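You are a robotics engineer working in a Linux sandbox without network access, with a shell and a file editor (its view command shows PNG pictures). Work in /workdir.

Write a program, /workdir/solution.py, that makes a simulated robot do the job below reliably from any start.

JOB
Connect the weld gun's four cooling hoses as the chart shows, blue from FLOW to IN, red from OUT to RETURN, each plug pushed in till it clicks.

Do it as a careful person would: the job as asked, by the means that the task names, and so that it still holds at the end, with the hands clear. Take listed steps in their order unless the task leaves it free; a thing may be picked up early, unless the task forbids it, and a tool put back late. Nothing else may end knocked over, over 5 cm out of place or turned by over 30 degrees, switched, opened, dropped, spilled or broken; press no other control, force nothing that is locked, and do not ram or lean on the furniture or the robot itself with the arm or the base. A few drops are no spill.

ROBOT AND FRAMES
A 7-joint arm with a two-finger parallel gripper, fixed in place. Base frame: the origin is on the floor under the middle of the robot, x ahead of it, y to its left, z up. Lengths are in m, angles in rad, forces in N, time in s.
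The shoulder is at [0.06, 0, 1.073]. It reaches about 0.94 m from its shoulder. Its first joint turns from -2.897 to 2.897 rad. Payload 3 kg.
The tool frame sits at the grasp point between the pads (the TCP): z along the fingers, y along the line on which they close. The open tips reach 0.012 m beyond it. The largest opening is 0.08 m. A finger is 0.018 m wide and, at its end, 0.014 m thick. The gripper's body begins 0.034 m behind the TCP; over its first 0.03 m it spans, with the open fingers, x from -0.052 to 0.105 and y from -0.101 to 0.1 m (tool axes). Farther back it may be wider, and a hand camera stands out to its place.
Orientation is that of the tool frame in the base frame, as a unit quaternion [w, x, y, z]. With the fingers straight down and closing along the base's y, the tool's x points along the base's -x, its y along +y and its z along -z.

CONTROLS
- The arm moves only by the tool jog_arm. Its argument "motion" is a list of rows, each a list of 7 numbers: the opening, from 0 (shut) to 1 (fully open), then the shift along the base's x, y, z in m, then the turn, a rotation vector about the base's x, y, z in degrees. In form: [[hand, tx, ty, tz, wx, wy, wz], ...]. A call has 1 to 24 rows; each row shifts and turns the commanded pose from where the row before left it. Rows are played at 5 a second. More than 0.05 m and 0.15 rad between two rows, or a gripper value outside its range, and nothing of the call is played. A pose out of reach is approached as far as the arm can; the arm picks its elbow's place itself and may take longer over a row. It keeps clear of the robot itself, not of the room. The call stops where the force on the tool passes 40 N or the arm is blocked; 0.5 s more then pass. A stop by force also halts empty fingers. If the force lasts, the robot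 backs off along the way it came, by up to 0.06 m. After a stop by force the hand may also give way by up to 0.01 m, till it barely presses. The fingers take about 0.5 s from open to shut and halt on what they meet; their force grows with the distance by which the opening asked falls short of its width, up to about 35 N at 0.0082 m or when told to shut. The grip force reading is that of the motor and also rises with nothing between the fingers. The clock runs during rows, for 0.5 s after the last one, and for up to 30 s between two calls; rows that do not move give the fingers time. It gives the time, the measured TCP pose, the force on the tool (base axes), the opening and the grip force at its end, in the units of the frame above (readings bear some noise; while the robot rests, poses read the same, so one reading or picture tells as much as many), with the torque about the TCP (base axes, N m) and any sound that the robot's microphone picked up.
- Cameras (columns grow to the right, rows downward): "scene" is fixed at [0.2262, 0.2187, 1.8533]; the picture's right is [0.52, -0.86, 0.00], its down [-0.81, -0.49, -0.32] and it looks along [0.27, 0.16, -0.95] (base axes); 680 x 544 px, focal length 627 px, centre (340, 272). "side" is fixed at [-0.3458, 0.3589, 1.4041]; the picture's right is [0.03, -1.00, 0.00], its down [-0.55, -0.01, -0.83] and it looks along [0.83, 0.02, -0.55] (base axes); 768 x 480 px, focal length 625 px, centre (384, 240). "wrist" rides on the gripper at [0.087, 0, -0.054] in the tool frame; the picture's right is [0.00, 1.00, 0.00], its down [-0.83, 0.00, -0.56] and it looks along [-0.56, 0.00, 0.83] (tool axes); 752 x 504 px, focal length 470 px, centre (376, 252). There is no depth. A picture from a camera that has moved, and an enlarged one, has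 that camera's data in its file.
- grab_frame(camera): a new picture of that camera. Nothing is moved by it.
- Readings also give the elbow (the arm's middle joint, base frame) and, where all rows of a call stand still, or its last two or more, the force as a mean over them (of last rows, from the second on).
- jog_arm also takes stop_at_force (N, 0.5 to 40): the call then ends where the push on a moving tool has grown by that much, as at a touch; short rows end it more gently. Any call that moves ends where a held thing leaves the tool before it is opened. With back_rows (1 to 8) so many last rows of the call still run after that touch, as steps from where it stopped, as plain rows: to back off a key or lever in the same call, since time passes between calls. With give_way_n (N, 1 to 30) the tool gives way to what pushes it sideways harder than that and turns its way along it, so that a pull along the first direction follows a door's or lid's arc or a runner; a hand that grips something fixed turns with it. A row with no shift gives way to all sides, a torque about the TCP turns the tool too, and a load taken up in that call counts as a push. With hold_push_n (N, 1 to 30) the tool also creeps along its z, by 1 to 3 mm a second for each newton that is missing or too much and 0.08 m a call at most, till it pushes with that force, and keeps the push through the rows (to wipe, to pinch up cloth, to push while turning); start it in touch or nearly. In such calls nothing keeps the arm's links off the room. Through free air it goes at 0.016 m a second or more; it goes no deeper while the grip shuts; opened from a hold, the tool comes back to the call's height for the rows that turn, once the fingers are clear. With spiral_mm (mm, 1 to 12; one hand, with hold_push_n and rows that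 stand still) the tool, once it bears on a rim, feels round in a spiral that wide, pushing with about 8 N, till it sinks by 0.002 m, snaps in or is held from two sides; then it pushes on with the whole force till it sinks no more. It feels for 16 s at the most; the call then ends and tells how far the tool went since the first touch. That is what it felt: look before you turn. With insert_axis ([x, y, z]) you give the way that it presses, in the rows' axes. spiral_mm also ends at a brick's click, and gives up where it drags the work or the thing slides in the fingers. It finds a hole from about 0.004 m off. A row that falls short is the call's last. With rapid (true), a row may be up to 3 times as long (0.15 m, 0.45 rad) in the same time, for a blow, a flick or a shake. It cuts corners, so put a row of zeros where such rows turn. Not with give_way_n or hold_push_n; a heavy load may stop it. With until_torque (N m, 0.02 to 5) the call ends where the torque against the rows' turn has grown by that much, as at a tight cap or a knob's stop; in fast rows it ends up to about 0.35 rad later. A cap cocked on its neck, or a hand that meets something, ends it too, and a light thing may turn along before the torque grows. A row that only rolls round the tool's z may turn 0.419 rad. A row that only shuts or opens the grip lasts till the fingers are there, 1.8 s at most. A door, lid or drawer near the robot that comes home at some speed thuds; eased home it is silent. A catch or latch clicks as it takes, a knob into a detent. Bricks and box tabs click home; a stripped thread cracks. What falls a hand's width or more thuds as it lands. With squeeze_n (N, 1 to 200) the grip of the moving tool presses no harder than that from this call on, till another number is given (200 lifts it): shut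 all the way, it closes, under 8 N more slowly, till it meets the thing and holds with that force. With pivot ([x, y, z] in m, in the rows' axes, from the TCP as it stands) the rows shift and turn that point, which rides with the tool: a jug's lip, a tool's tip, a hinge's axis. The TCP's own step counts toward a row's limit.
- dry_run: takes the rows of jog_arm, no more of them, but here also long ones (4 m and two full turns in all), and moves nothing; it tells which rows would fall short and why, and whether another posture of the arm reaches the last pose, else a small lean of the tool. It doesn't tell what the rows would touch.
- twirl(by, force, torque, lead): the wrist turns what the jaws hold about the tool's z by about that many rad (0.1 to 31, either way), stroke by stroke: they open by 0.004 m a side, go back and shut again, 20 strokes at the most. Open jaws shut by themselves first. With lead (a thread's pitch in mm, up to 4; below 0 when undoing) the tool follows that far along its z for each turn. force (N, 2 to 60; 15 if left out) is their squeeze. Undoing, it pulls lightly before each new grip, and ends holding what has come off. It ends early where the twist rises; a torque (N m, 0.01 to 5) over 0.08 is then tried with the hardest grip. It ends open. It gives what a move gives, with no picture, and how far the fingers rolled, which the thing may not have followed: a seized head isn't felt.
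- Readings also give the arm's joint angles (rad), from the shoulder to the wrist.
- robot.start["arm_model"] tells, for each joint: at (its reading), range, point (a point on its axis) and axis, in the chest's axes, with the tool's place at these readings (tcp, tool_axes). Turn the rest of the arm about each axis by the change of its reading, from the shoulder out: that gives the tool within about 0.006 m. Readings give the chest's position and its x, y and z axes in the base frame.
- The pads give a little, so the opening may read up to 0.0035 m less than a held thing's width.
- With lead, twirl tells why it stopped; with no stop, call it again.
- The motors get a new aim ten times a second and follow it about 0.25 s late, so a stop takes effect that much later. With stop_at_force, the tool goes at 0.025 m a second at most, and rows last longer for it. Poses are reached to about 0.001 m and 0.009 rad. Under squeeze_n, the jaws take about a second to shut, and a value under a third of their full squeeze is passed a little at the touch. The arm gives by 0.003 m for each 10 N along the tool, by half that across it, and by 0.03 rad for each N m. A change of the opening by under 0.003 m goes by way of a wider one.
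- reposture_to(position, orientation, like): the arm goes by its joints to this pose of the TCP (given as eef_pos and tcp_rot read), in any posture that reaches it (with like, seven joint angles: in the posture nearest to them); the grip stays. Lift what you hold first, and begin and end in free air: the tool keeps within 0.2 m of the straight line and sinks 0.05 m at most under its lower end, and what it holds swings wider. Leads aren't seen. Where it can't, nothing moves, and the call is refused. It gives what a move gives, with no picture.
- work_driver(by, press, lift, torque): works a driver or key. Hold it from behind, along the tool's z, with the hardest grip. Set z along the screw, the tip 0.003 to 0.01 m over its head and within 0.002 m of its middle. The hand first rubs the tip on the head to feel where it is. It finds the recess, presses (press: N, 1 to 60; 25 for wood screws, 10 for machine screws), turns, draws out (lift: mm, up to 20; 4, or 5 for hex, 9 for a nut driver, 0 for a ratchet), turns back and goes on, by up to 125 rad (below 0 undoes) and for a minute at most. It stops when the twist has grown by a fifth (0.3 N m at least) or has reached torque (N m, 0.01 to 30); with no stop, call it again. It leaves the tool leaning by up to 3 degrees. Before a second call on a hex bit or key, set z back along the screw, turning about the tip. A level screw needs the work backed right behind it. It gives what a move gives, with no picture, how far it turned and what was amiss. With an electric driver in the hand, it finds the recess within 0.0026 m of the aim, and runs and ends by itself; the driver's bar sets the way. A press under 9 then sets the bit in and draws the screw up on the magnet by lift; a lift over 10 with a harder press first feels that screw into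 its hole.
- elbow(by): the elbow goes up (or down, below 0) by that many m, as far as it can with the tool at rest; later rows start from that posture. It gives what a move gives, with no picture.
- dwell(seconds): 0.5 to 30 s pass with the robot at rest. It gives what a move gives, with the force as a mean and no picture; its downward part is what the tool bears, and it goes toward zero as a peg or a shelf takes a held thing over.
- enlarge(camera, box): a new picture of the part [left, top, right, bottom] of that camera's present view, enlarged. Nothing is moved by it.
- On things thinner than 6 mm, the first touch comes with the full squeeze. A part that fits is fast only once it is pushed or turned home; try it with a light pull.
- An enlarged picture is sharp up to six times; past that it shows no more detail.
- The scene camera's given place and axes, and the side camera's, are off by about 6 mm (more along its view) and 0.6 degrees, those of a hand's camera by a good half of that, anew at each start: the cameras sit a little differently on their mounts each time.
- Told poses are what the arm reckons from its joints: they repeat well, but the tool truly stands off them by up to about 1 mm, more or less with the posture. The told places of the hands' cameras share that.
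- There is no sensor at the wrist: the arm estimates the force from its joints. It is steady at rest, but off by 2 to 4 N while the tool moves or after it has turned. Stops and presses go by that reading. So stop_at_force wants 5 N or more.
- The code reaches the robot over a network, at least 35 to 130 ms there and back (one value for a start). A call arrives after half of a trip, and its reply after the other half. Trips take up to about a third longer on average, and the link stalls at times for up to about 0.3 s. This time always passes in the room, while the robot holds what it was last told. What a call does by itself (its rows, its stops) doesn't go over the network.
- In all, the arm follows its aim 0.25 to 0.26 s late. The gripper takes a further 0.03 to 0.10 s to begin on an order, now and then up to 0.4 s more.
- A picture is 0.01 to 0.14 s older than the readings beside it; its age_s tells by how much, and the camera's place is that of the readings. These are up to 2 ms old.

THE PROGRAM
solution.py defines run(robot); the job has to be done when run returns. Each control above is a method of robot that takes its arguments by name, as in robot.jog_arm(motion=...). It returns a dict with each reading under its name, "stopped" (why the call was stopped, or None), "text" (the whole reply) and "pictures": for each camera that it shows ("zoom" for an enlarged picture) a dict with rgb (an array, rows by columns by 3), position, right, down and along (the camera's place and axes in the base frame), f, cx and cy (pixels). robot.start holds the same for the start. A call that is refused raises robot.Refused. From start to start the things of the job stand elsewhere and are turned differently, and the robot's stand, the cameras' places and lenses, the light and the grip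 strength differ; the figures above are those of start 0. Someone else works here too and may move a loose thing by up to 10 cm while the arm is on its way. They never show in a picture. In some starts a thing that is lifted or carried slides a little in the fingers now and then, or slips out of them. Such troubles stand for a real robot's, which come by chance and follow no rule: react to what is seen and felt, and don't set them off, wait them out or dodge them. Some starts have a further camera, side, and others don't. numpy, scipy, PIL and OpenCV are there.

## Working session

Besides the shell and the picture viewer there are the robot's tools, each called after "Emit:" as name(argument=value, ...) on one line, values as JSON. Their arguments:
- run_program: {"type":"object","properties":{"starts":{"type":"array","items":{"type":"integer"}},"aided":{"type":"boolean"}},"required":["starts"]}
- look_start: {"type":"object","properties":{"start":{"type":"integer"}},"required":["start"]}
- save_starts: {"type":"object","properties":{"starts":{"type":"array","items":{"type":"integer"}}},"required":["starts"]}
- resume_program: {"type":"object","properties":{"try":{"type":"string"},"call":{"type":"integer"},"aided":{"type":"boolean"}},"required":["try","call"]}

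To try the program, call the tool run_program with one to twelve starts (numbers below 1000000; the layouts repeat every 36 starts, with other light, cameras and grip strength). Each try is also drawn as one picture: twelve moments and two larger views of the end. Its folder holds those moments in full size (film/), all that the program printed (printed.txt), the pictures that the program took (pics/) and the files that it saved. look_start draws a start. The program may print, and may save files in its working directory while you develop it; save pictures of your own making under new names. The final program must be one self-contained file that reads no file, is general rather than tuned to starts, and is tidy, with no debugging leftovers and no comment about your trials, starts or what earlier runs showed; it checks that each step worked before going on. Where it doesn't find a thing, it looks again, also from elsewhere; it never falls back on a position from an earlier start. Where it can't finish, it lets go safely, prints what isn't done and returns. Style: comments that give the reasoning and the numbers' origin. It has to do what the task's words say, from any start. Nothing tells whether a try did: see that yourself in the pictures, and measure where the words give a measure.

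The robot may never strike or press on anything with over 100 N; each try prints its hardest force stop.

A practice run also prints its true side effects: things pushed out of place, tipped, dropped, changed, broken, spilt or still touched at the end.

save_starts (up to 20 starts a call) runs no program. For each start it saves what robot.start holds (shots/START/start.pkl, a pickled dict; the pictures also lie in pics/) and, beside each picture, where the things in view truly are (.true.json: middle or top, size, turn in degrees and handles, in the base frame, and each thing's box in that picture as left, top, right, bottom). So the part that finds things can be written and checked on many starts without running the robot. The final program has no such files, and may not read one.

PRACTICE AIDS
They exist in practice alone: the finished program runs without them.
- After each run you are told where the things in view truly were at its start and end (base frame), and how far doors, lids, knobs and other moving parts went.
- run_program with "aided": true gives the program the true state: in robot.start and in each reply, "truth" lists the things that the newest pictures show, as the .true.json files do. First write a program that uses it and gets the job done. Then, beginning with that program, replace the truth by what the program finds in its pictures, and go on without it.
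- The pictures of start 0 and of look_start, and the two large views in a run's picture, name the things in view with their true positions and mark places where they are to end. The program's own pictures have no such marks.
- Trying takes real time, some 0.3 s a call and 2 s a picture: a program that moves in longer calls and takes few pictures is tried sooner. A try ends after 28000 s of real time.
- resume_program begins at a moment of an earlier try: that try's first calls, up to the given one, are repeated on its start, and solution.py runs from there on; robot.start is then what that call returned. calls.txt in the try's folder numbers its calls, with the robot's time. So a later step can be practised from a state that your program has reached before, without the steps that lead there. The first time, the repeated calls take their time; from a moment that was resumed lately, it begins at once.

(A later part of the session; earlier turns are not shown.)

Emit:
run_program(starts=[36002,72004,108005,144007,180009,216013,252020,288022,324030,360031,396032,432035])

```text
start 36002: the program ran to its end; ended at 662 s after 337 calls; force stops 0; side effects: none; picture: runs/060_start36002/film.png
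truly, at the start (base frame, m): blue hose middle [0.22, 0.551, 0.744]; blue hose plug middle [0.084, 0.669, 0.748], turned -130.0 degrees; blue hose plug middle [0.356, 0.431, 0.748], turned -130.0 degrees; red hose middle [0.311, 0.574, 0.744]; red hose plug middle [0.2, 0.716, 0.748], turned -141.0 degrees; red hose plug middle [0.421, 0.43, 0.748], turned -141.0 degrees; blue hose middle [0.636, 0.294, 0.746]; blue hose plug middle [0.478, 0.366, 0.748], turned 67.0 degrees; blue hose plug middle [0.74, 0.152, 0.748], turned -142.0 degrees; red hose middle [0.572, 0.349, 0.744]; red hose plug middle [0.449, 0.481, 0.748], turned -119.0 degrees; red hose plug middle [0.689, 0.209, 0.748], turned -138.0 degrees
truly, at the end (base frame, m): blue hose middle [0.483, 0.58, 0.911]; blue hose plug middle [0.45, 0.653, 0.831], turned 132.0 degrees; blue hose plug middle [0.519, 0.499, 0.809], turned 92.0 degrees; red hose middle [0.483, 0.587, 0.91]; red hose plug middle [0.408, 0.61, 0.831], turned 164.0 degrees; red hose plug middle [0.564, 0.544, 0.809], turned 77.0 degrees; blue hose middle [0.625, 0.43, 0.909]; blue hose plug middle [0.57, 0.448, 0.809], turned -143.0 degrees; blue hose plug middle [0.67, 0.391, 0.815], turned 78.0 degrees; red hose middle [0.662, 0.442, 0.9]; red hose plug middle [0.615, 0.493, 0.809], turned -159.0 degrees; red hose plug middle [0.709, 0.351, 0.815], turned 119.0 degrees
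trying again: the hand met something on its way down
all four hoses are connected

start 72004: the program ran to its end; ended at 472 s after 271 calls; force stops 0; side effects: none; picture: runs/060_start72004/film.png
truly, at the start (base frame, m): blue hose middle [0.343, 0.449, 0.744]; blue hose plug middle [0.226, 0.587, 0.748], turned -139.0 degrees; blue hose plug middle [0.459, 0.31, 0.748], turned -139.0 degrees; red hose middle [0.305, 0.595, 0.744]; red hose plug middle [0.18, 0.725, 0.748], turned -135.0 degrees; red hose plug middle [0.43, 0.463, 0.748], turned -135.0 degrees; blue hose middle [0.741, 0.271, 0.744]; blue hose plug middle [0.601, 0.384, 0.748], turned -135.0 degrees; blue hose plug middle [0.854, 0.126, 0.748], turned -135.0 degrees; red hose middle [0.632, 0.308, 0.744]; red hose plug middle [0.495, 0.426, 0.748], turned -130.0 degrees; red hose plug middle [0.768, 0.188, 0.748], turned -130.0 degrees
truly, at the end (base frame, m): blue hose middle [0.519, 0.599, 0.909]; blue hose plug middle [0.554, 0.534, 0.809], turned -162.0 degrees; blue hose plug middle [0.486, 0.688, 0.831], turned 136.0 degrees; red hose middle [0.511, 0.619, 0.909]; red hose plug middle [0.443, 0.645, 0.831], turned -126.0 degrees; red hose plug middle [0.599, 0.58, 0.809], turned 54.0 degrees; blue hose middle [0.658, 0.461, 0.911]; blue hose plug middle [0.705, 0.426, 0.815], turned 176.0 degrees; blue hose plug middle [0.605, 0.484, 0.809], turned 39.0 degrees; red hose middle [0.702, 0.472, 0.901]; red hose plug middle [0.65, 0.529, 0.809], turned 125.0 degrees; red hose plug middle [0.745, 0.387, 0.815], turned 106.0 degrees
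all four hoses are connected

start 108005: the program ran to its end; ended at 610 s after 313 calls; force stops 0; side effects: none; picture: runs/060_start108005/film.png
truly, at the start (base frame, m): blue hose middle [0.168, 0.386, 0.744]; blue hose plug middle [0.042, 0.516, 0.748], turned -135.0 degrees; blue hose plug middle [0.293, 0.255, 0.748], turned -135.0 degrees; red hose middle [0.212, 0.464, 0.744]; red hose plug middle [0.104, 0.61, 0.748], turned -143.0 degrees; red hose plug middle [0.318, 0.318, 0.748], turned -143.0 degrees; blue hose middle [0.573, 0.141, 0.744]; blue hose plug middle [0.464, 0.286, 0.748], turned -142.0 degrees; blue hose plug middle [0.68, -0.005, 0.748], turned -143.0 degrees; red hose middle [0.539, 0.111, 0.744]; red hose plug middle [0.427, 0.252, 0.748], turned -141.0 degrees; red hose plug middle [0.651, -0.032, 0.748], turned -141.0 degrees
truly, at the end (base frame, m): blue hose middle [0.538, 0.365, 0.907]; blue hose plug middle [0.599, 0.32, 0.815], turned -141.0 degrees; blue hose plug middle [0.499, 0.378, 0.809], turned 32.0 degrees; red hose middle [0.583, 0.365, 0.9]; red hose plug middle [0.544, 0.423, 0.809], turned -136.0 degrees; red hose plug middle [0.639, 0.281, 0.815], turned 118.0 degrees; blue hose middle [0.409, 0.508, 0.909]; blue hose plug middle [0.379, 0.582, 0.831], turned 114.0 degrees; blue hose plug middle [0.448, 0.428, 0.809], turned 84.0 degrees; red hose middle [0.421, 0.502, 0.91]; red hose plug middle [0.337, 0.54, 0.831], turned 154.0 degrees; red hose plug middle [0.494, 0.474, 0.809], turned 151.0 degrees; hose chart middle [0.603, 0.601, 0.873], turned -49.0 degrees
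all four hoses are connected

start 144007: the program ran to its end; ended at 607 s after 323 calls; force stops 0; side effects: none; picture: runs/060_start144007/film.png
truly, at the start (base frame, m): blue hose middle [0.277, 0.58, 0.744]; blue hose plug middle [0.191, 0.736, 0.748], turned -145.0 degrees; blue hose plug middle [0.36, 0.421, 0.748], turned -149.0 degrees; red hose middle [0.275, 0.553, 0.75]; red hose plug middle [0.135, 0.668, 0.748], turned 53.0 degrees; red hose plug middle [0.415, 0.437, 0.748], turned -131.0 degrees; blue hose middle [0.681, 0.248, 0.744]; blue hose plug middle [0.534, 0.354, 0.748], turned -125.0 degrees; blue hose plug middle [0.827, 0.141, 0.748], turned -125.0 degrees; red hose middle [0.631, 0.215, 0.744]; red hose plug middle [0.491, 0.33, 0.748], turned -129.0 degrees; red hose plug middle [0.769, 0.098, 0.748], turned -129.0 degrees
truly, at the end (base frame, m): blue hose middle [0.484, 0.579, 0.911]; blue hose plug middle [0.45, 0.653, 0.831], turned 122.0 degrees; blue hose plug middle [0.519, 0.499, 0.809], turned 72.0 degrees; red hose middle [0.496, 0.564, 0.906]; red hose plug middle [0.408, 0.61, 0.831], turned -3.0 degrees; red hose plug middle [0.564, 0.544, 0.809], turned -83.0 degrees; blue hose middle [0.637, 0.41, 0.902]; blue hose plug middle [0.57, 0.448, 0.809], turned -63.0 degrees; blue hose plug middle [0.67, 0.391, 0.815], turned 62.0 degrees; red hose middle [0.657, 0.434, 0.901]; red hose plug middle [0.615, 0.494, 0.809], turned -135.0 degrees; red hose plug middle [0.709, 0.352, 0.815], turned 114.0 degrees
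all four hoses are connected

start 180009: the program ran to its end; ended at 573 s after 298 calls; force stops 0; side effects: none; picture: runs/060_start180009/film.png
truly, at the start (base frame, m): blue hose middle [0.207, 0.543, 0.744]; blue hose plug middle [0.07, 0.661, 0.748], turned -130.0 degrees; blue hose plug middle [0.342, 0.422, 0.748], turned -130.0 degrees; red hose middle [0.298, 0.633, 0.744]; red hose plug middle [0.196, 0.782, 0.748], turned -145.0 degrees; red hose plug middle [0.399, 0.483, 0.748], turned -145.0 degrees; blue hose middle [0.626, 0.232, 0.744]; blue hose plug middle [0.507, 0.368, 0.748], turned -138.0 degrees; blue hose plug middle [0.744, 0.095, 0.748], turned -138.0 degrees; red hose middle [0.504, 0.205, 0.744]; red hose plug middle [0.373, 0.329, 0.748], turned -133.0 degrees; red hose plug middle [0.634, 0.078, 0.748], turned -133.0 degrees
truly, at the end (base frame, m): blue hose middle [0.597, 0.442, 0.903]; blue hose plug middle [0.535, 0.484, 0.809], turned -71.0 degrees; blue hose plug middle [0.634, 0.426, 0.815], turned 64.0 degrees; red hose middle [0.438, 0.613, 0.909]; red hose plug middle [0.372, 0.645, 0.831], turned -126.0 degrees; red hose plug middle [0.529, 0.58, 0.809], turned 61.0 degrees; blue hose middle [0.447, 0.597, 0.909]; blue hose plug middle [0.484, 0.534, 0.809], turned -98.0 degrees; blue hose plug middle [0.415, 0.688, 0.831], turned 118.0 degrees; red hose middle [0.62, 0.468, 0.901]; red hose plug middle [0.58, 0.529, 0.809], turned -176.0 degrees; red hose plug middle [0.674, 0.387, 0.815], turned 116.0 degrees
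all four hoses are connected

start 216013: the program ran to its end; ended at 783 s after 390 calls; force stops 0; side effects: none; picture: runs/060_start216013/film.png
truly, at the start (base frame, m): blue hose middle [0.231, 0.459, 0.744]; blue hose plug middle [0.09, 0.573, 0.748], turned -128.0 degrees; blue hose plug middle [0.37, 0.344, 0.748], turned -128.0 degrees; red hose middle [0.358, 0.467, 0.744]; red hose plug middle [0.222, 0.587, 0.748], turned -131.0 degrees; red hose plug middle [0.493, 0.346, 0.748], turned -131.0 degrees; blue hose middle [0.566, 0.261, 0.744]; blue hose plug middle [0.428, 0.377, 0.748], turned -129.0 degrees; blue hose plug middle [0.703, 0.142, 0.748], turned -130.0 degrees; red hose middle [0.518, 0.159, 0.744]; red hose plug middle [0.366, 0.258, 0.748], turned -123.0 degrees; red hose plug middle [0.669, 0.058, 0.748], turned -123.0 degrees
truly, at the end (base frame, m): blue hose middle [0.449, 0.543, 0.911]; blue hose plug middle [0.415, 0.618, 0.831], turned 116.0 degrees; blue hose plug middle [0.484, 0.464, 0.809], turned 96.0 degrees; red hose middle [0.618, 0.398, 0.901]; red hose plug middle [0.58, 0.458, 0.809], turned -162.0 degrees; red hose plug middle [0.674, 0.316, 0.815], turned 110.0 degrees; blue hose middle [0.578, 0.4, 0.907]; blue hose plug middle [0.634, 0.356, 0.815], turned -166.0 degrees; blue hose plug middle [0.535, 0.413, 0.809], turned 61.0 degrees; red hose middle [0.453, 0.552, 0.909]; red hose plug middle [0.372, 0.575, 0.831], turned 165.0 degrees; red hose plug middle [0.529, 0.509, 0.809], turned 95.0 degrees
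trying again: the hand met something on its way down
trying again: the hand met something on its way down
trying again: the hand met something on its way down
all four hoses are connected

start 252020: the program ran to its end; ended at 591 s after 308 calls; force stops 0; side effects: none; picture: runs/060_start252020/film.png
truly, at the start (base frame, m): blue hose middle [0.21, 0.502, 0.744]; blue hose plug middle [0.087, 0.635, 0.748], turned -136.0 degrees; blue hose plug middle [0.332, 0.368, 0.748], turned -137.0 degrees; red hose middle [0.311, 0.571, 0.747]; red hose plug middle [0.23, 0.734, 0.748], turned -151.0 degrees; red hose plug middle [0.405, 0.417, 0.748], turned 29.0 degrees; blue hose middle [0.612, 0.237, 0.744]; blue hose plug middle [0.468, 0.347, 0.748], turned -127.0 degrees; blue hose plug middle [0.754, 0.126, 0.748], turned -127.0 degrees; red hose middle [0.599, 0.13, 0.744]; red hose plug middle [0.444, 0.224, 0.748], turned -121.0 degrees; red hose plug middle [0.753, 0.035, 0.748], turned -120.0 degrees
truly, at the end (base frame, m): blue hose middle [0.45, 0.542, 0.911]; blue hose plug middle [0.415, 0.618, 0.831], turned 107.0 degrees; blue hose plug middle [0.484, 0.464, 0.809], turned 96.0 degrees; red hose middle [0.625, 0.402, 0.901]; red hose plug middle [0.674, 0.316, 0.815], turned -59.0 degrees; red hose plug middle [0.58, 0.458, 0.809], turned 25.0 degrees; blue hose middle [0.598, 0.367, 0.905]; blue hose plug middle [0.534, 0.413, 0.809], turned 50.0 degrees; blue hose plug middle [0.634, 0.356, 0.815], turned -110.0 degrees; red hose middle [0.451, 0.55, 0.909]; red hose plug middle [0.372, 0.575, 0.831], turned 160.0 degrees; red hose plug middle [0.529, 0.509, 0.809], turned 90.0 degrees
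all four hoses are connected

start 288022: the program ran to its end; ended at 597 s after 308 calls; force stops 0; side effects: none; picture: runs/060_start288022/film.png
truly, at the start (base frame, m): blue hose middle [0.239, 0.646, 0.744]; blue hose plug middle [0.099, 0.761, 0.748], turned -129.0 degrees; blue hose plug middle [0.378, 0.53, 0.748], turned 50.0 degrees; red hose middle [0.349, 0.594, 0.744]; red hose plug middle [0.259, 0.752, 0.748], turned -140.0 degrees; red hose plug middle [0.469, 0.456, 0.748], turned -144.0 degrees; blue hose middle [0.568, 0.282, 0.744]; blue hose plug middle [0.432, 0.4, 0.748], turned -130.0 degrees; blue hose plug middle [0.704, 0.162, 0.748], turned -130.0 degrees; red hose middle [0.559, 0.183, 0.744]; red hose plug middle [0.452, 0.329, 0.748], turned -143.0 degrees; red hose plug middle [0.665, 0.036, 0.748], turned -143.0 degrees
truly, at the end (base frame, m): blue hose middle [0.635, 0.408, 0.902]; blue hose plug middle [0.57, 0.448, 0.809], turned -56.0 degrees; blue hose plug middle [0.67, 0.391, 0.815], turned 69.0 degrees; red hose middle [0.673, 0.435, 0.905]; red hose plug middle [0.709, 0.352, 0.815], turned -59.0 degrees; red hose plug middle [0.615, 0.493, 0.809], turned 49.0 degrees; blue hose middle [0.479, 0.579, 0.909]; blue hose plug middle [0.45, 0.653, 0.831], turned 137.0 degrees; blue hose plug middle [0.519, 0.499, 0.809], turned 88.0 degrees; red hose middle [0.489, 0.56, 0.907]; red hose plug middle [0.408, 0.61, 0.831], turned -31.0 degrees; red hose plug middle [0.564, 0.544, 0.809], turned 87.0 degrees
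all four hoses are connected

start 324030: the program ran to its end; ended at 503 s after 279 calls; force stops 0; side effects: none; picture: runs/060_start324030/film.png
truly, at the start (base frame, m): blue hose middle [0.228, 0.563, 0.744]; blue hose plug middle [0.113, 0.702, 0.748], turned -139.0 degrees; blue hose plug middle [0.343, 0.423, 0.748], turned -140.0 degrees; red hose middle [0.286, 0.614, 0.744]; red hose plug middle [0.157, 0.741, 0.748], turned -134.0 degrees; red hose plug middle [0.413, 0.485, 0.748], turned -134.0 degrees; blue hose middle [0.57, 0.287, 0.744]; blue hose plug middle [0.429, 0.401, 0.748], turned -128.0 degrees; blue hose plug middle [0.71, 0.172, 0.748], turned -128.0 degrees; red hose middle [0.504, 0.213, 0.744]; red hose plug middle [0.375, 0.34, 0.748], turned -134.0 degrees; red hose plug middle [0.632, 0.085, 0.748], turned -134.0 degrees
truly, at the end (base frame, m): blue hose middle [0.481, 0.579, 0.909]; blue hose plug middle [0.45, 0.653, 0.831], turned 124.0 degrees; blue hose plug middle [0.519, 0.499, 0.809], turned 99.0 degrees; red hose middle [0.653, 0.434, 0.901]; red hose plug middle [0.709, 0.351, 0.815], turned -56.0 degrees; red hose plug middle [0.615, 0.494, 0.809], turned 45.0 degrees; blue hose middle [0.609, 0.435, 0.907]; blue hose plug middle [0.669, 0.391, 0.815], turned -154.0 degrees; blue hose plug middle [0.57, 0.448, 0.809], turned 37.0 degrees; red hose middle [0.491, 0.577, 0.91]; red hose plug middle [0.408, 0.61, 0.831], turned 173.0 degrees; red hose plug middle [0.565, 0.544, 0.809], turned 145.0 degrees
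all four hoses are connected

start 360031: the program ran to its end; ended at 598 s after 313 calls; force stops 0; side effects: none; picture: runs/060_start360031/film.png
truly, at the start (base frame, m): blue hose middle [0.119, 0.474, 0.744]; blue hose plug middle [-0.01, 0.601, 0.748], turned -134.0 degrees; blue hose plug middle [0.247, 0.345, 0.748], turned -134.0 degrees; red hose middle [0.201, 0.523, 0.744]; red hose plug middle [0.048, 0.619, 0.748], turned -121.0 degrees; red hose plug middle [0.354, 0.425, 0.748], turned -121.0 degrees; blue hose middle [0.585, 0.222, 0.744]; blue hose plug middle [0.437, 0.327, 0.748], turned -125.0 degrees; blue hose plug middle [0.732, 0.116, 0.748], turned -125.0 degrees; red hose middle [0.516, 0.177, 0.744]; red hose plug middle [0.368, 0.282, 0.748], turned -125.0 degrees; red hose plug middle [0.663, 0.071, 0.748], turned -125.0 degrees
truly, at the end (base frame, m): blue hose middle [0.379, 0.542, 0.913]; blue hose plug middle [0.344, 0.617, 0.831], turned 138.0 degrees; blue hose plug middle [0.413, 0.464, 0.809], turned 91.0 degrees; red hose middle [0.379, 0.544, 0.91]; red hose plug middle [0.302, 0.575, 0.831], turned 123.0 degrees; red hose plug middle [0.458, 0.509, 0.809], turned 76.0 degrees; blue hose middle [0.504, 0.403, 0.906]; blue hose plug middle [0.563, 0.356, 0.815], turned -141.0 degrees; blue hose plug middle [0.463, 0.413, 0.809], turned 36.0 degrees; red hose middle [0.548, 0.401, 0.9]; red hose plug middle [0.509, 0.458, 0.809], turned -138.0 degrees; red hose plug middle [0.603, 0.316, 0.815], turned 114.0 degrees; hose chart middle [0.665, 0.52, 0.873], turned -42.0 degrees
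trying again: the arm couldn't follow its way
all four hoses are connected

start 396032: the program ran to its end; ended at 739 s after 380 calls; force stops 1, the hardest at 42 N; side effects: none; picture: runs/060_start396032/film.png
truly, at the start (base frame, m): blue hose middle [0.225, 0.602, 0.744]; blue hose plug middle [0.105, 0.738, 0.748], turned -138.0 degrees; blue hose plug middle [0.344, 0.466, 0.748], turned -138.0 degrees; red hose middle [0.281, 0.642, 0.744]; red hose plug middle [0.144, 0.761, 0.748], turned -130.0 degrees; red hose plug middle [0.416, 0.522, 0.748], turned -130.0 degrees; blue hose middle [0.671, 0.309, 0.744]; blue hose plug middle [0.529, 0.422, 0.748], turned -128.0 degrees; blue hose plug middle [0.811, 0.194, 0.748], turned -128.0 degrees; red hose middle [0.579, 0.29, 0.744]; red hose plug middle [0.463, 0.428, 0.748], turned -139.0 degrees; red hose plug middle [0.695, 0.15, 0.748], turned -139.0 degrees
truly, at the end (base frame, m): blue hose middle [0.473, 0.642, 0.909]; blue hose plug middle [0.451, 0.723, 0.831], turned -71.0 degrees; blue hose plug middle [0.519, 0.57, 0.809], turned 49.0 degrees; red hose middle [0.473, 0.649, 0.908]; red hose plug middle [0.408, 0.681, 0.831], turned -107.0 degrees; red hose plug middle [0.564, 0.615, 0.809], turned 53.0 degrees; blue hose middle [0.611, 0.51, 0.906]; blue hose plug middle [0.57, 0.519, 0.809], turned -142.0 degrees; blue hose plug middle [0.67, 0.462, 0.815], turned 35.0 degrees; red hose middle [0.653, 0.504, 0.901]; red hose plug middle [0.615, 0.564, 0.809], turned -149.0 degrees; red hose plug middle [0.709, 0.422, 0.815], turned 112.0 degrees
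trying again: the plug has slid so that the hand has no room at RETURN 2
trying again: no plug shows any more in transformer IN
trying again: a move was cut short: stopped in row 3: the force on the tool passed its limit at 42 N (the readings are from after the stop); the commanded pose is now the measured one
all four hoses are connected

start 432035: the program ran to its end; ended at 535 s after 292 calls; force stops 0; side effects: none; picture: runs/060_start432035/film.png
truly, at the start (base frame, m): blue hose middle [0.33, 0.476, 0.744]; blue hose plug middle [0.204, 0.606, 0.748], turned -135.0 degrees; blue hose plug middle [0.456, 0.345, 0.748], turned -135.0 degrees; red hose middle [0.464, 0.545, 0.744]; red hose plug middle [0.343, 0.679, 0.748], turned -137.0 degrees; red hose plug middle [0.584, 0.409, 0.748], turned -137.0 degrees; blue hose middle [0.72, 0.227, 0.744]; blue hose plug middle [0.571, 0.328, 0.748], turned -123.0 degrees; blue hose plug middle [0.869, 0.123, 0.748], turned -124.0 degrees; red hose middle [0.702, 0.167, 0.744]; red hose plug middle [0.547, 0.262, 0.748], turned -121.0 degrees; red hose plug middle [0.855, 0.071, 0.748], turned -121.0 degrees
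truly, at the end (base frame, m): blue hose middle [0.545, 0.561, 0.909]; blue hose plug middle [0.589, 0.499, 0.809], turned -120.0 degrees; blue hose plug middle [0.521, 0.653, 0.831], turned 122.0 degrees; red hose middle [0.572, 0.57, 0.909]; red hose plug middle [0.478, 0.61, 0.831], turned 61.0 degrees; red hose plug middle [0.635, 0.544, 0.809], turned -133.0 degrees; blue hose middle [0.681, 0.437, 0.907]; blue hose plug middle [0.641, 0.448, 0.809], turned -135.0 degrees; blue hose plug middle [0.74, 0.391, 0.815], turned 52.0 degrees; red hose middle [0.723, 0.437, 0.9]; red hose plug middle [0.686, 0.493, 0.809], turned -124.0 degrees; red hose plug middle [0.78, 0.351, 0.815], turned 92.0 degrees
all four hoses are connected
```

```bash
cd /workdir && cmp solution.py dev/bak/final1.py && echo same && ls runs | tail -14 && cat runs/060_start396032/printed.txt && wc -l runs/060_start396032/calls.txt
```

```text
same
058_start7229
059_start7219
060_start108005
060_start144007
060_start180009
060_start216013
060_start252020
060_start288022
060_start324030
060_start36002
060_start360031
060_start396032
060_start432035
060_start72004
trying again: the plug has slid so that the hand has no room at RETURN 2
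trying again: no plug shows any more in transformer IN
trying again: a move was cut short: stopped in row 3: the force on the tool passed its limit at 42 N (the readings are from after the stop); the commanded pose is now the measured one
all four hoses are connected
380 runs/060_start396032/calls.txt
```

View /workdir/runs/060_start396032/film.png

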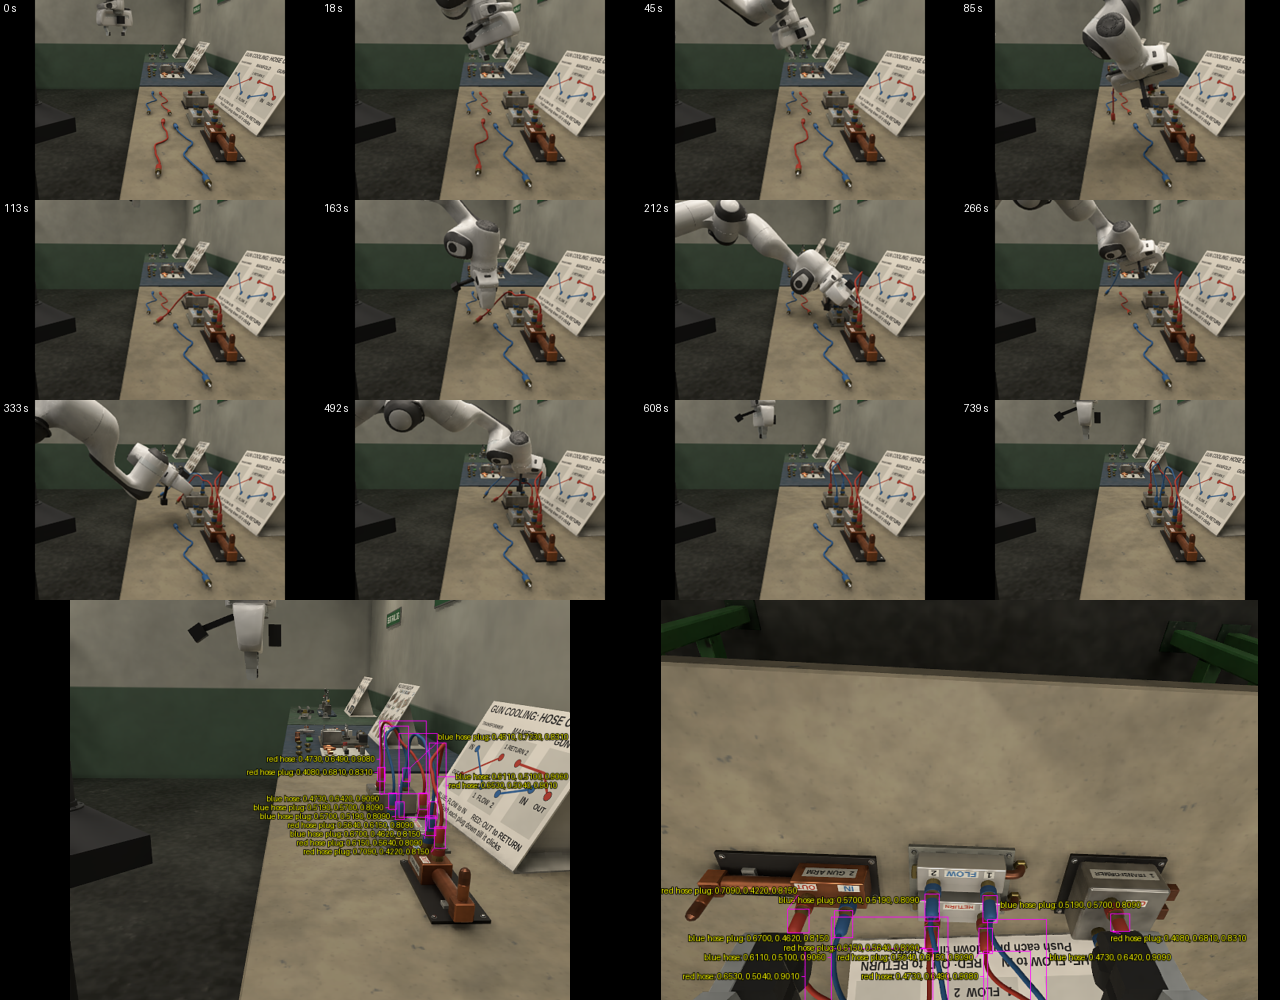

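```bash
cd /workdir && ls runs/060_start396032 runs/060_start396032/film && ls runs/060_start396032/pics | grep png | tr '\n' ' ' && cut -c1-200 runs/060_start396032/calls.txt | sed -n 170,330p
```

```text
runs/060_start396032:
calls.txt
film
film.png
pics
printed.txt
solution.py

runs/060_start396032/film:
00_0s.png
01_18s.png
02_45s.png
03_85s.png
04_113s.png
05_163s.png
06_212s.png
07_266s.png
08_333s.png
09_492s.png
10_608s.png
11_739s.png
000_scene.png 000_side.png 000_wrist.png 001_scene.png 005_wrist.png 007_wrist.png 009_wrist.png 013_wrist.png 016_wrist.png 018_wrist.png 021_wrist.png 023_wrist.png 026_wrist.png 030_wrist.png 032_wrist.png 034_wrist.png 037_wrist.png 039_wrist.png 042_wrist.png 046_wrist.png 048_wrist.png 050_wrist.png 055_wrist.png 061_zoom.png 068_zoom.png 080_wrist.png 082_wrist.png 085_wrist.png 090_wrist.png 096_zoom.png 099_zoom.png 111_wrist.png 113_wrist.png 115_wrist.png 120_wrist.png 126_zoom.png 130_zoom.png 141_wrist.png 143_wrist.png 145_wrist.png 149_wrist.png 151_wrist.png 153_wrist.png 158_wrist.png 163_zoom.png 169_zoom.png 179_wrist.png 181_wrist.png 183_wrist.png 188_wrist.png 193_zoom.png 199_zoom.png 210_wrist.png 212_wrist.png 214_wrist.png 220_wrist.png 222_wrist.png 224_wrist.png 227_wrist.png 229_wrist.png 231_wrist.png 236_wrist.png 241_zoom.png 256_wrist.png 258_wrist.png 260_wrist.png 263_wrist.png 265_wrist.png 267_wrist.png 272_wrist.png 277_zoom.png 285_zoom.png 294_wrist.png 296_wrist.png 299_wrist.png 303_wrist.png 308_zoom.png 313_zoom.png 323_wrist.png 325_wrist.png 327_wrist.png 332_wrist.png 337_zoom.png 342_zoom.png 352_wrist.png 354_wrist.png 356_wrist.png 359_wrist.png 361_wrist.png 363_wrist.png 367_wrist.png 373_zoom.png 378_zoom.png 388_wrist.png 390_wrist.png 392_wrist.png 396_wrist.png 401_zoom.png 405_zoom.png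 415_wrist.png 417_wrist.png 419_wrist.png 421_wrist.png 423_wrist.png 425_wrist.png 170 327.4 s jog_arm
171 328.8 s jog_arm
172 330.9 s jog_arm
173 332.9 s jog_arm
174 335.3 s jog_arm
175 338.7 s reposture_to
176 341.1 s jog_arm
177 341.3 s grab_frame
178 343.5 s jog_arm
179 343.6 s grab_frame
180 345.9 s jog_arm
181 346.0 s grab_frame
182 347.1 s jog_arm
183 347.9 s jog_arm
184 349.3 s reposture_to
185 351.3 s jog_arm
186 351.4 s grab_frame
187 353.8 s jog_arm
188 353.9 s grab_frame
189 356.1 s jog_arm
190 356.2 s grab_frame
191 359.7 s reposture_to
192 362.3 s jog_arm
193 362.4 s grab_frame
194 364.7 s jog_arm
195 364.8 s grab_frame
196 367.0 s jog_arm
197 367.1 s grab_frame
198 374.2 s reposture_to
199 374.3 s dry_run
200 376.5 s jog_arm
201 376.6 s grab_frame
202 378.5 s jog_arm
203 381.3 s jog_arm
204 382.7 s jog_arm
205 385.5 s jog_arm
206 385.6 s enlarge
207 387.0 s dry_run
208 392.4 s jog_arm
209 393.6 s jog_arm
210 410.1 s jog_arm
211 412.9 s jog_arm
212 413.7 s jog_arm
213 417.5 s jog_arm
214 418.7 s jog_arm
215 424.1 s jog_arm
216 435.8 s jog_arm
217 438.2 s reposture_to
218 440.2 s jog_arm
219 440.3 s grab_frame
220 442.6 s jog_arm
221 442.8 s grab_frame
222 445.0 s jog_arm
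223 445.1 s grab_frame
224 448.6 s reposture_to
225 451.2 s jog_arm
226 451.4 s grab_frame
227 453.6 s jog_arm
228 453.7 s grab_frame
229 455.9 s jog_arm
230 456.1 s grab_frame
231 463.6 s reposture_to
232 463.7 s dry_run
233 465.9 s jog_arm
234 466.0 s grab_frame
235 467.9 s jog_arm
236 470.7 s jog_arm
237 471.9 s jog_arm
238 474.7 s jog_arm
239 474.9 s enlarge
240 476.3 s dry_run
241 481.7 s jog_arm
242 487.9 s jog_arm
243 491.8 s jog_arm
244 492.9 s jog_arm
245 494.0 s jog_arm
246 494.1 s enlarge
247 495.6 s jog_arm
248 500.6 s jog_arm
249 502.0 s jog_arm
250 504.0 s jog_arm
251 506.1 s jog_arm
252 508.3 s jog_arm
253 511.1 s reposture_to
254 513.5 s jog_arm
255 513.6 s grab_frame
256 515.9 s jog_arm
257 516.0 s grab_frame
258 518.3 s jog_arm
259 518.4 s grab_frame
260 523.7 s reposture_to
261 523.8 s dry_run
262 526.8 s jog_arm
263 526.9 s grab_frame
264 528.7 s jog_arm
265 531.3 s jog_arm
266 532.5 s jog_arm
267 535.4 s jog_arm
268 535.5 s enlarge
269 536.1 s dry_run
270 541.5 s jog_arm
271 543.1 s jog_arm
272 544.1 s jog_arm
273 544.2 s enlarge
274 545.7 s jog_arm
275 549.4 s jog_arm
276 550.8 s jog_arm
277 553.0 s jog_arm
278 555.0 s jog_arm
279 557.4 s jog_arm
280 561.4 s reposture_to
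281 563.8 s jog_arm
282 563.9 s grab_frame
283 566.1 s jog_arm
284 566.2 s grab_frame
285 568.5 s jog_arm
286 568.6 s grab_frame
287 572.9 s reposture_to
288 573.0 s dry_run
289 575.3 s jog_arm
290 575.4 s grab_frame
291 577.2 s jog_arm
292 579.9 s jog_arm
293 581.1 s jog_arm
294 583.9 s jog_arm
295 584.0 s enlarge
296 584.5 s dry_run
297 588.9 s jog_arm
298 589.9 s jog_arm
299 590.9 s jog_arm
300 591.0 s enlarge
301 592.4 s jog_arm
302 597.0 s jog_arm
303 598.4 s jog_arm
304 600.1 s jog_arm
305 602.1 s jog_arm
306 604.3 s jog_arm
307 607.8 s reposture_to
308 610.5 s jog_arm
309 610.6 s grab_frame
310 612.8 s jog_arm
311 612.9 s grab_frame
312 615.1 s jog_arm
313 615.2 s grab_frame
314 617.9 s reposture_to
315 619.9 s jog_arm
316 620.0 s grab_frame
317 622.4 s jog_arm
318 622.5 s grab_frame
319 624.7 s jog_arm
320 624.8 s grab_frame
321 633.1 s reposture_to
322 633.2 s dry_run
323 635.4 s jog_arm
324 635.5 s grab_frame
325 637.5 s jog_arm
326 640.1 s jog_arm
327 641.3 s jog_arm
328 644.1 s jog_arm
329 644.3 s enlarge
330 645.6 s dry_run
```

```bash
cd /workdir && grep -n "no plug shows any more" -B30 -A25 solution.py | cut -c1-130; grep -n "open(\|pickle\|truth\|imwrite\|\.save(" solution.py
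```

```text
1385-        self.misses = []                  # places where a grip came to nothing
1386-        self.dead_ends = 0                # looks in a row that showed nothing to take
1387-        self.trail = []                   # poses that the thing in the hand has come along
1388-
1389-    def work(self):
1390-        """Seats plug after plug, each from a fresh look, so a step that fails is planned anew."""
1391-        self.bench = self.eyes.survey()
1392-        order = order_of_work(self.bench)
1393-        for _ in range(40):               # eight plugs, and room for moved and dropped ones
1394-            try:
1395-                socket = next((name for name in order if name not in self.clicked), None)
1396-                if socket is not None:
1397-                    self.connect(socket)
1398-                elif self.inspect():
1399-                    return
1400-            except SETBACKS as trouble:
1401-                print("trying again:", trouble)
1402-                self.let_go()
1403-                if self.dead_ends > 3:
1404-                    raise
1405-        raise Trouble("too many steps failed")
1406-
1407-    def look_round(self, rightward):
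1408-        """Looks at that part of the bench, checks the seated plugs and returns a Planner."""
1409-        self.eyes.look_round(self.bench, rightward)
1410-        seated = [Plug(colour, self.bench.sockets[name], -UP, name)
1411-                  for name, colour in COLOUR.items() if name in self.clicked]
1412-        gone = {plug.socket for plug in seated if self.eyes.is_gone(plug)}
1413-        if gone:
1414-            self.clicked -= gone
1415:            raise Trouble("no plug shows any more in " + ", ".join(sorted(gone)))
1416-        return Planner(self.bench, self.eyes.plugs(self.bench, seated))
1417-
1418-    def missed(self, place):
1419-        """How often a grip there has come to nothing."""
1420-        return sum(norm(place - miss) < 0.02 for miss in self.misses)
1421-
1422-    def connect(self, socket):
1423-        """Seats in the socket the free end of the partner's hose, or an end of a loose one."""
1424-        bench, colour, partner = self.bench, COLOUR[socket], PARTNER[socket]
1425-        anchored = partner in self.clicked
1426-        inward = bench.heading(partner, socket)
1427-        if not anchored:
1428-            inward = bench.by_front(bench.waiting_side(socket, partner) + 180)
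1429-        # A free end lies between its two sockets. Of loose plugs, one that already points the
1430-        # way the hose is to come in needn't be turned about; the outer ones have most room.
1431-        middle = ((bench.sockets[socket] + bench.sockets[partner]) / 2 - bench.middle) @ bench.right
1432-        first = middle if anchored else 0.2 * np.sign(inward - bench.front)
1433-        first *= (1.0, 1.6, 0.4)[self.dead_ends % 3]      # after a dead end, look from elsewhere
1434-        least_room = -0.1 * (len(self.misses) + self.dead_ends)   # at need, the arm finds a way itself
1435-        self.eyes.views = []
1436-        for rightward, limit in ((first, 4.0 if anchored else 1.5), (-first, 7.0)):
1437-            planner = self.look_round(rightward)
1438-            ends = [p for p in planner.plugs if p.colour == colour and not p.socket
1439-                    and (p.mate and p.mate.socket) == (partner if anchored else None)]
1440-            picks = [pick for p in ends for pick in planner.picks(p, planner.others(p))]
```

```bash
cd /workdir && python3 -c "
from PIL import Image, ImageDraw
names=['179_wrist','181_wrist','183_wrist','193_zoom','199_zoom','210_wrist','212_wrist','214_wrist','222_wrist','229_wrist','258_wrist','265_wrist']
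W,H=560,375
im=Image.new('RGB',(W*3,H*4))
for i,n in enumerate(names):
    p=Image.open(f'runs/060_start396032/pics/{n}.png').convert('RGB').resize((W,H))
    ImageDraw.Draw(p).text((5,5),n,fill=(255,255,0))
    im.paste(p,((i%3)*W,(i//3)*H))
im.save('dev/v.png')
"
```

```text
(no output)
```

View /workdir/dev/v.png

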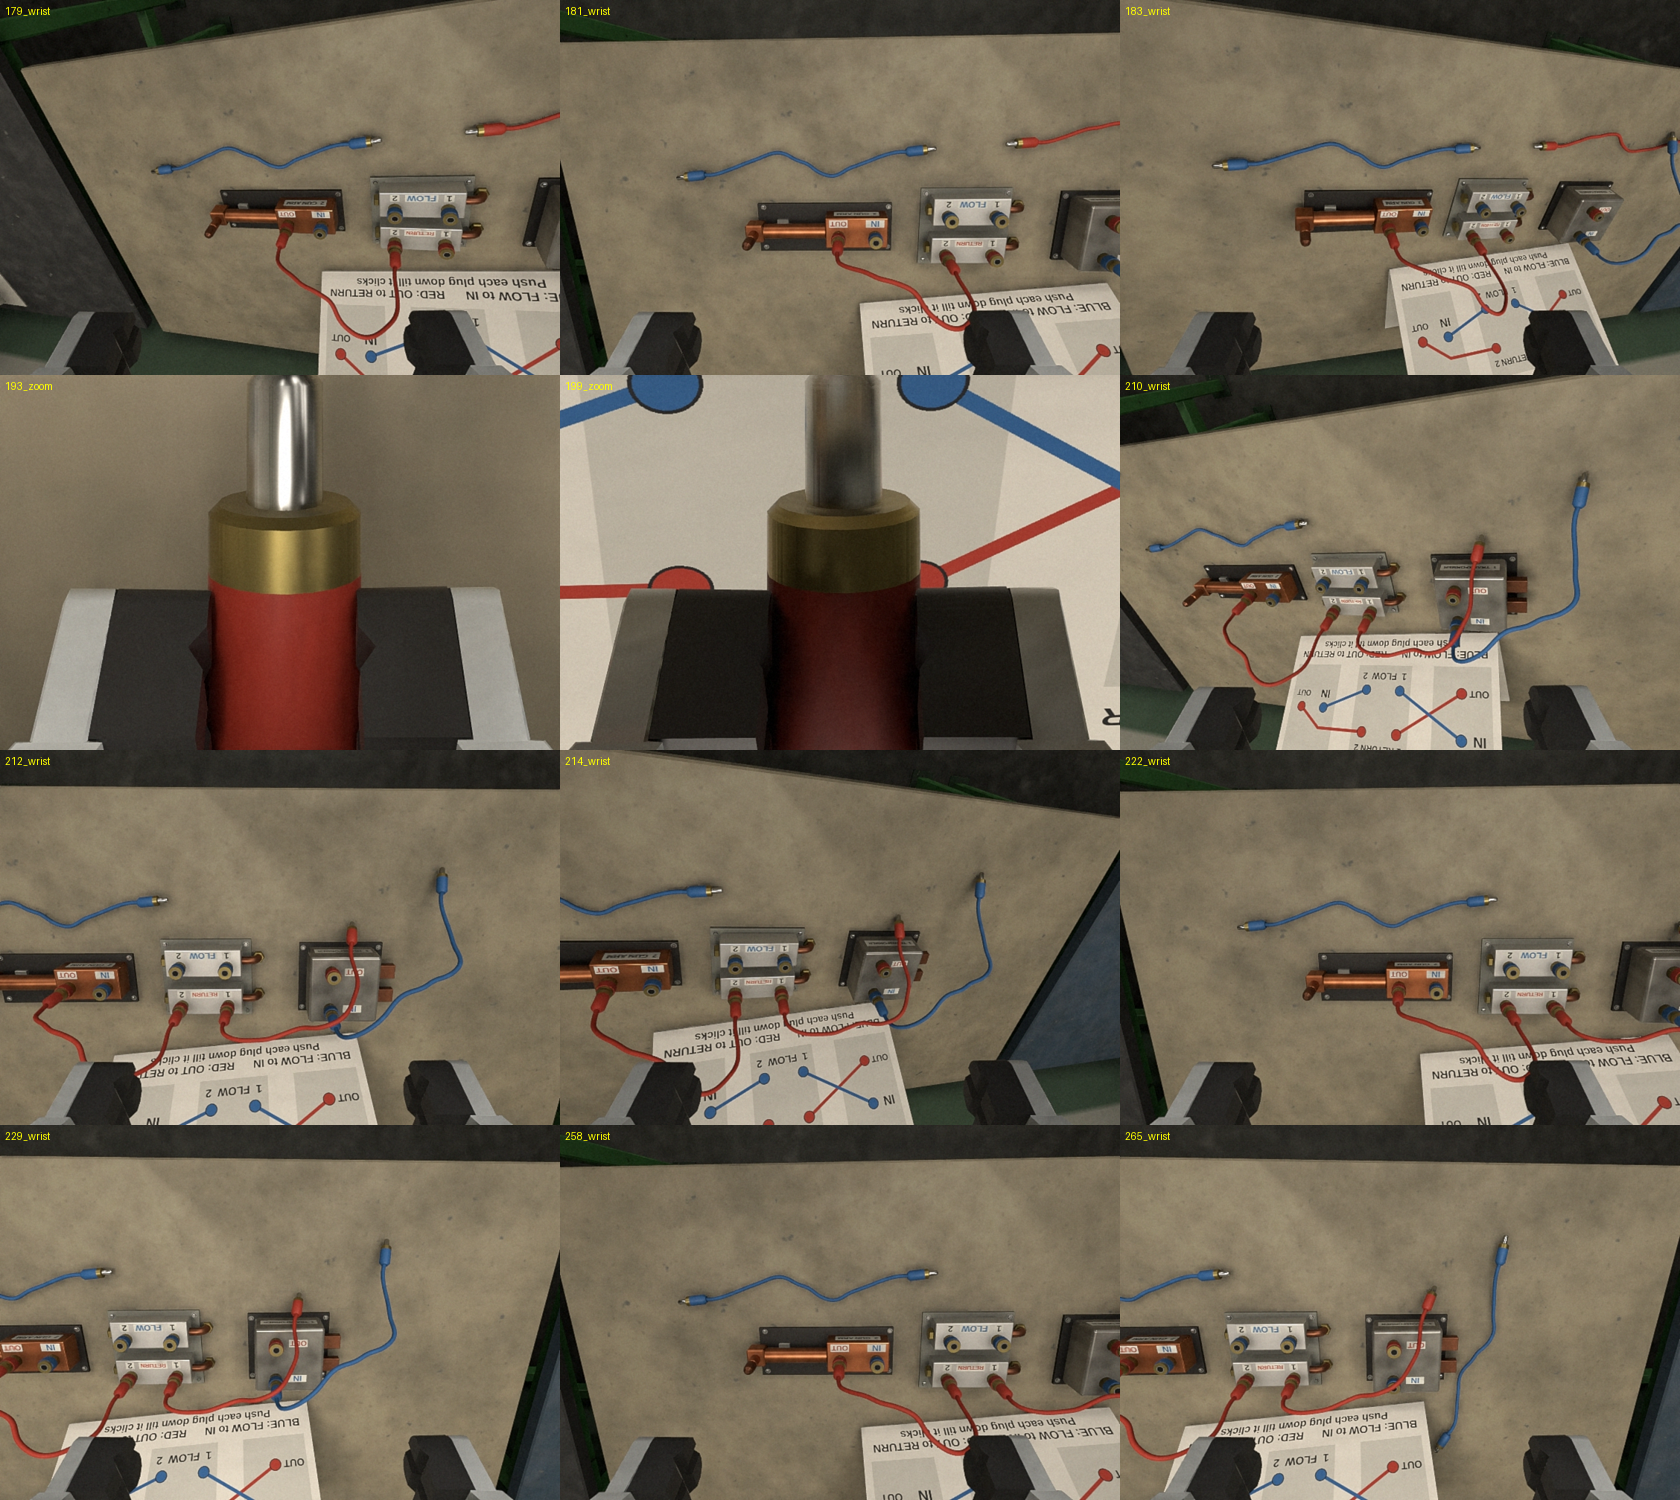

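```bash
cd /workdir && wc -l src/*.py && grep -n "def \|^class " solution.py && cat dev/build.sh && cat dev/ed.py
```

```text
   16 src/00_doc.py
  127 src/10_geometry.py
   83 src/20_view.py
  105 src/30_sockets.py
  133 src/40_plugs.py
   21 src/42_hold.py
  139 src/45_hoses.py
   79 src/48_chain.py
  168 src/50_arm.py
  115 src/60_bench.py
  154 src/65_eyes.py
  247 src/68_plan.py
  267 src/70_job.py
 1654 total
83:class Trouble(Exception):
87:class OutOfReach(Trouble):
96:def unit(v):
101:def norm(v):
105:def level(degrees):
110:def bearing(v):
114:def wrap(degrees):
118:def turn(axis, degrees):
122:def rotvec(matrix):
126:def angle(a, b):
130:def at_height(point, z):
134:def ramp(x, low, high):
138:def corrected(place, axes, lines, offsets):
145:def log_chroma(rgb):
152:def colour_cast(rgb):
159:class View:
166:    def __init__(self, picture, cast=(0.0, 0.0), calibration=np.zeros(13)):
180:    def calibrate(self, calibration):
186:    def pixels(self, points):
190:    def rays(self, pixels):
194:    def on_level(self, pixels, z):
198:    def hide(self, corners):
202:    def sample(self, image, points):
210:def hose_strip(view):
228:def socket_marks(view, z):
242:    def mean_over(part):
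265:def name_sockets(marks):
301:def adjust(sightings, rough):
319:        def errors(x, begin=places, matches=matches):
333:class Plug:
336:    def __init__(self, colour, place, way, socket=None):
340:    def along(self, distance):
344:def plug_score(view, colour, place, way):
353:    def mean(name, spots):
366:def judge(views, colour, place, way):
375:def fit_plug(views, plug, bench_z):
392:    def pose(x):
395:    def errors(x):
408:            def run(radius):
423:def find_plugs(views, colour, bench_z, seated):
465:class Hold:
469:    def __init__(self, slant, shallow=0.0075, place=None):
475:    def pose(self, stance):
486:def trace_hose(views, plug, bench_z):
517:def pair_up(plugs):
532:def plug_at_end(views, plug, bench_z):
545:def sharpest(line, near):
553:def proud_by(view, plug):
573:def held_plug(view, colour, tcp, axes):
606:    def errors(x):
624:class Chain:
627:    def __init__(self, start):
635:    def frames(self, postures):
646:    def errors(self, postures, pose):
652:    def toward(self, postures, pose, rounds):
669:    def room(self, postures, path):
677:    def ways_to_begin(self, path):
691:def in_steps(poses, step, swing=8.0):
702:def tightness(room):
711:class Arm:
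714:    def __init__(self, robot):
719:    def calibrate(self, offsets):
726:    def call(self, control, **arguments):
735:    def path(self, poses, step, swing=8.0):
738:    def rows(self, path):
742:    def still(self, count):
745:    def is_at(self, pose, within):
749:    def nearest(self, poses):
754:    def move(self, *poses, step=0.04, **guard):
775:    def settle(self, pose):
783:    def feel_to(self, pose):
789:    def edge_to(self, place):
795:    def reaches(self, poses):
802:    def choose(self, ways):
808:    def reposture(self, pose, like):
817:    def set_out(self, ways, least_room=0.0):
839:    def grip(self, opening):
843:    def picture(self, camera="wrist"):
847:    def close_up(self, box):
851:    def square_up(self, toward, z):
880:def hand_boxes(opening):
895:def box_bottoms(pose, boxes):
900:def gap(pose, boxes, balls):
909:def as_balls(points, radius):
914:class Bench:
917:    def __init__(self, sockets):
936:    def point(self, rightward, ahead, height=0.0):
939:    def above(self, pose):
945:    def by_front(self, degrees):
949:    def heading(self, start, end):
952:    def waiting_side(self, first, second):
957:    def crowding(self, poses, plugs, least=0.003):
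980:class Eyes:
983:    def __init__(self, arm):
988:    def view(self, picture):
991:    def look(self, target, offset, facing):
1004:    def look_from(self, target, toward, rise, distance):
1009:    def first_looks(self):
1019:    def survey(self):
1041:    def measure_sockets(self, rough, sightings, z):
1062:    def look_round(self, bench, rightward):
1072:    def plugs(self, bench, seated):
1085:    def is_gone(self, plug):
1092:    def proud(self, bench, seated):
1101:    def second_look(self, bench, plug):
1112:    def hold(self, colour):
1129:def stance(place, heading, dip, side):
1134:def between(stances):
1139:def stretch(pose):
1146:def order_of_work(bench):
1162:def retreat(pose, side, share=1.0):
1167:class Pick:
1170:    def __init__(self, bench, plug, slant, spin):
1194:    def pose(self, off=0.0):
1198:class Planner:
1201:    def __init__(self, bench, plugs):
1204:    def others(self, plug):
1210:    def picks(self, plug, others, slants=SLANTS, spins=range(-120, 121, 15)):
1222:    def lay_bearings(self, first, second, others):
1228:        def cost(aim):
1239:    def turns_about(self, first, last):
1243:    def carry(self, pick, socket, heading, dip, side):
1251:        def high(point, height, *attitude):
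1274:    def routes(self, pick, hold, socket, headings, lead=()):
1301:    def ways_to_seated(self, plug):
1314:    def open_spot(self, plug, others):
1328:    def draws(self, plug, partner):
1368:    def hop(self, pick, end):
1376:class Job:
1379:    def __init__(self, robot):
1389:    def work(self):
1407:    def look_round(self, rightward):
1418:    def missed(self, place):
1422:    def connect(self, socket):
1460:    def fetch(self, planner, pick, socket, headings):
1481:    def take(self, pick, widths):
1492:    def carry(self, poses, **guard):
1497:    def remeasure(self, colour, hold, goal, side):
1512:    def seat(self, colour, hold, socket, side, others):
1516:        def upright(height):
1536:    def push(self, **feel):
1542:    def leave(self, side):
1552:    def inspect(self):
1572:    def draw_out(self, planner, plugs, socket):
1596:    def let_go(self):
1611:    def rise_free(self):
1625:def run(robot):
#!/bin/bash
# build.sh [final]
cd /workdir
if [ "$1" = final ]; then cat src/*.py | grep -v '#DEV' > solution.py; else cat src/*.py dev/hooks.py > solution.py; fi
python3 -c "import solution" && wc -l solution.py
def sub(f,*pairs):
    f='/workdir/src/'+f;s=open(f).read()
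    for a,b in zip(pairs[::2],pairs[1::2]):
        assert s.count(a)==1,(f,a,s.count(a))
        s=s.replace(a,b)
    open(f,'w').write(s)
def span(f,a,b,new):
    f='/workdir/src/'+f;s=open(f).read()
    assert s.count(a)==1,(f,a,s.count(a))
    i=s.index(a);j=s.index(b,i+1) if b else len(s)
    open(f,'w').write(s[:i]+new+s[j:])
```

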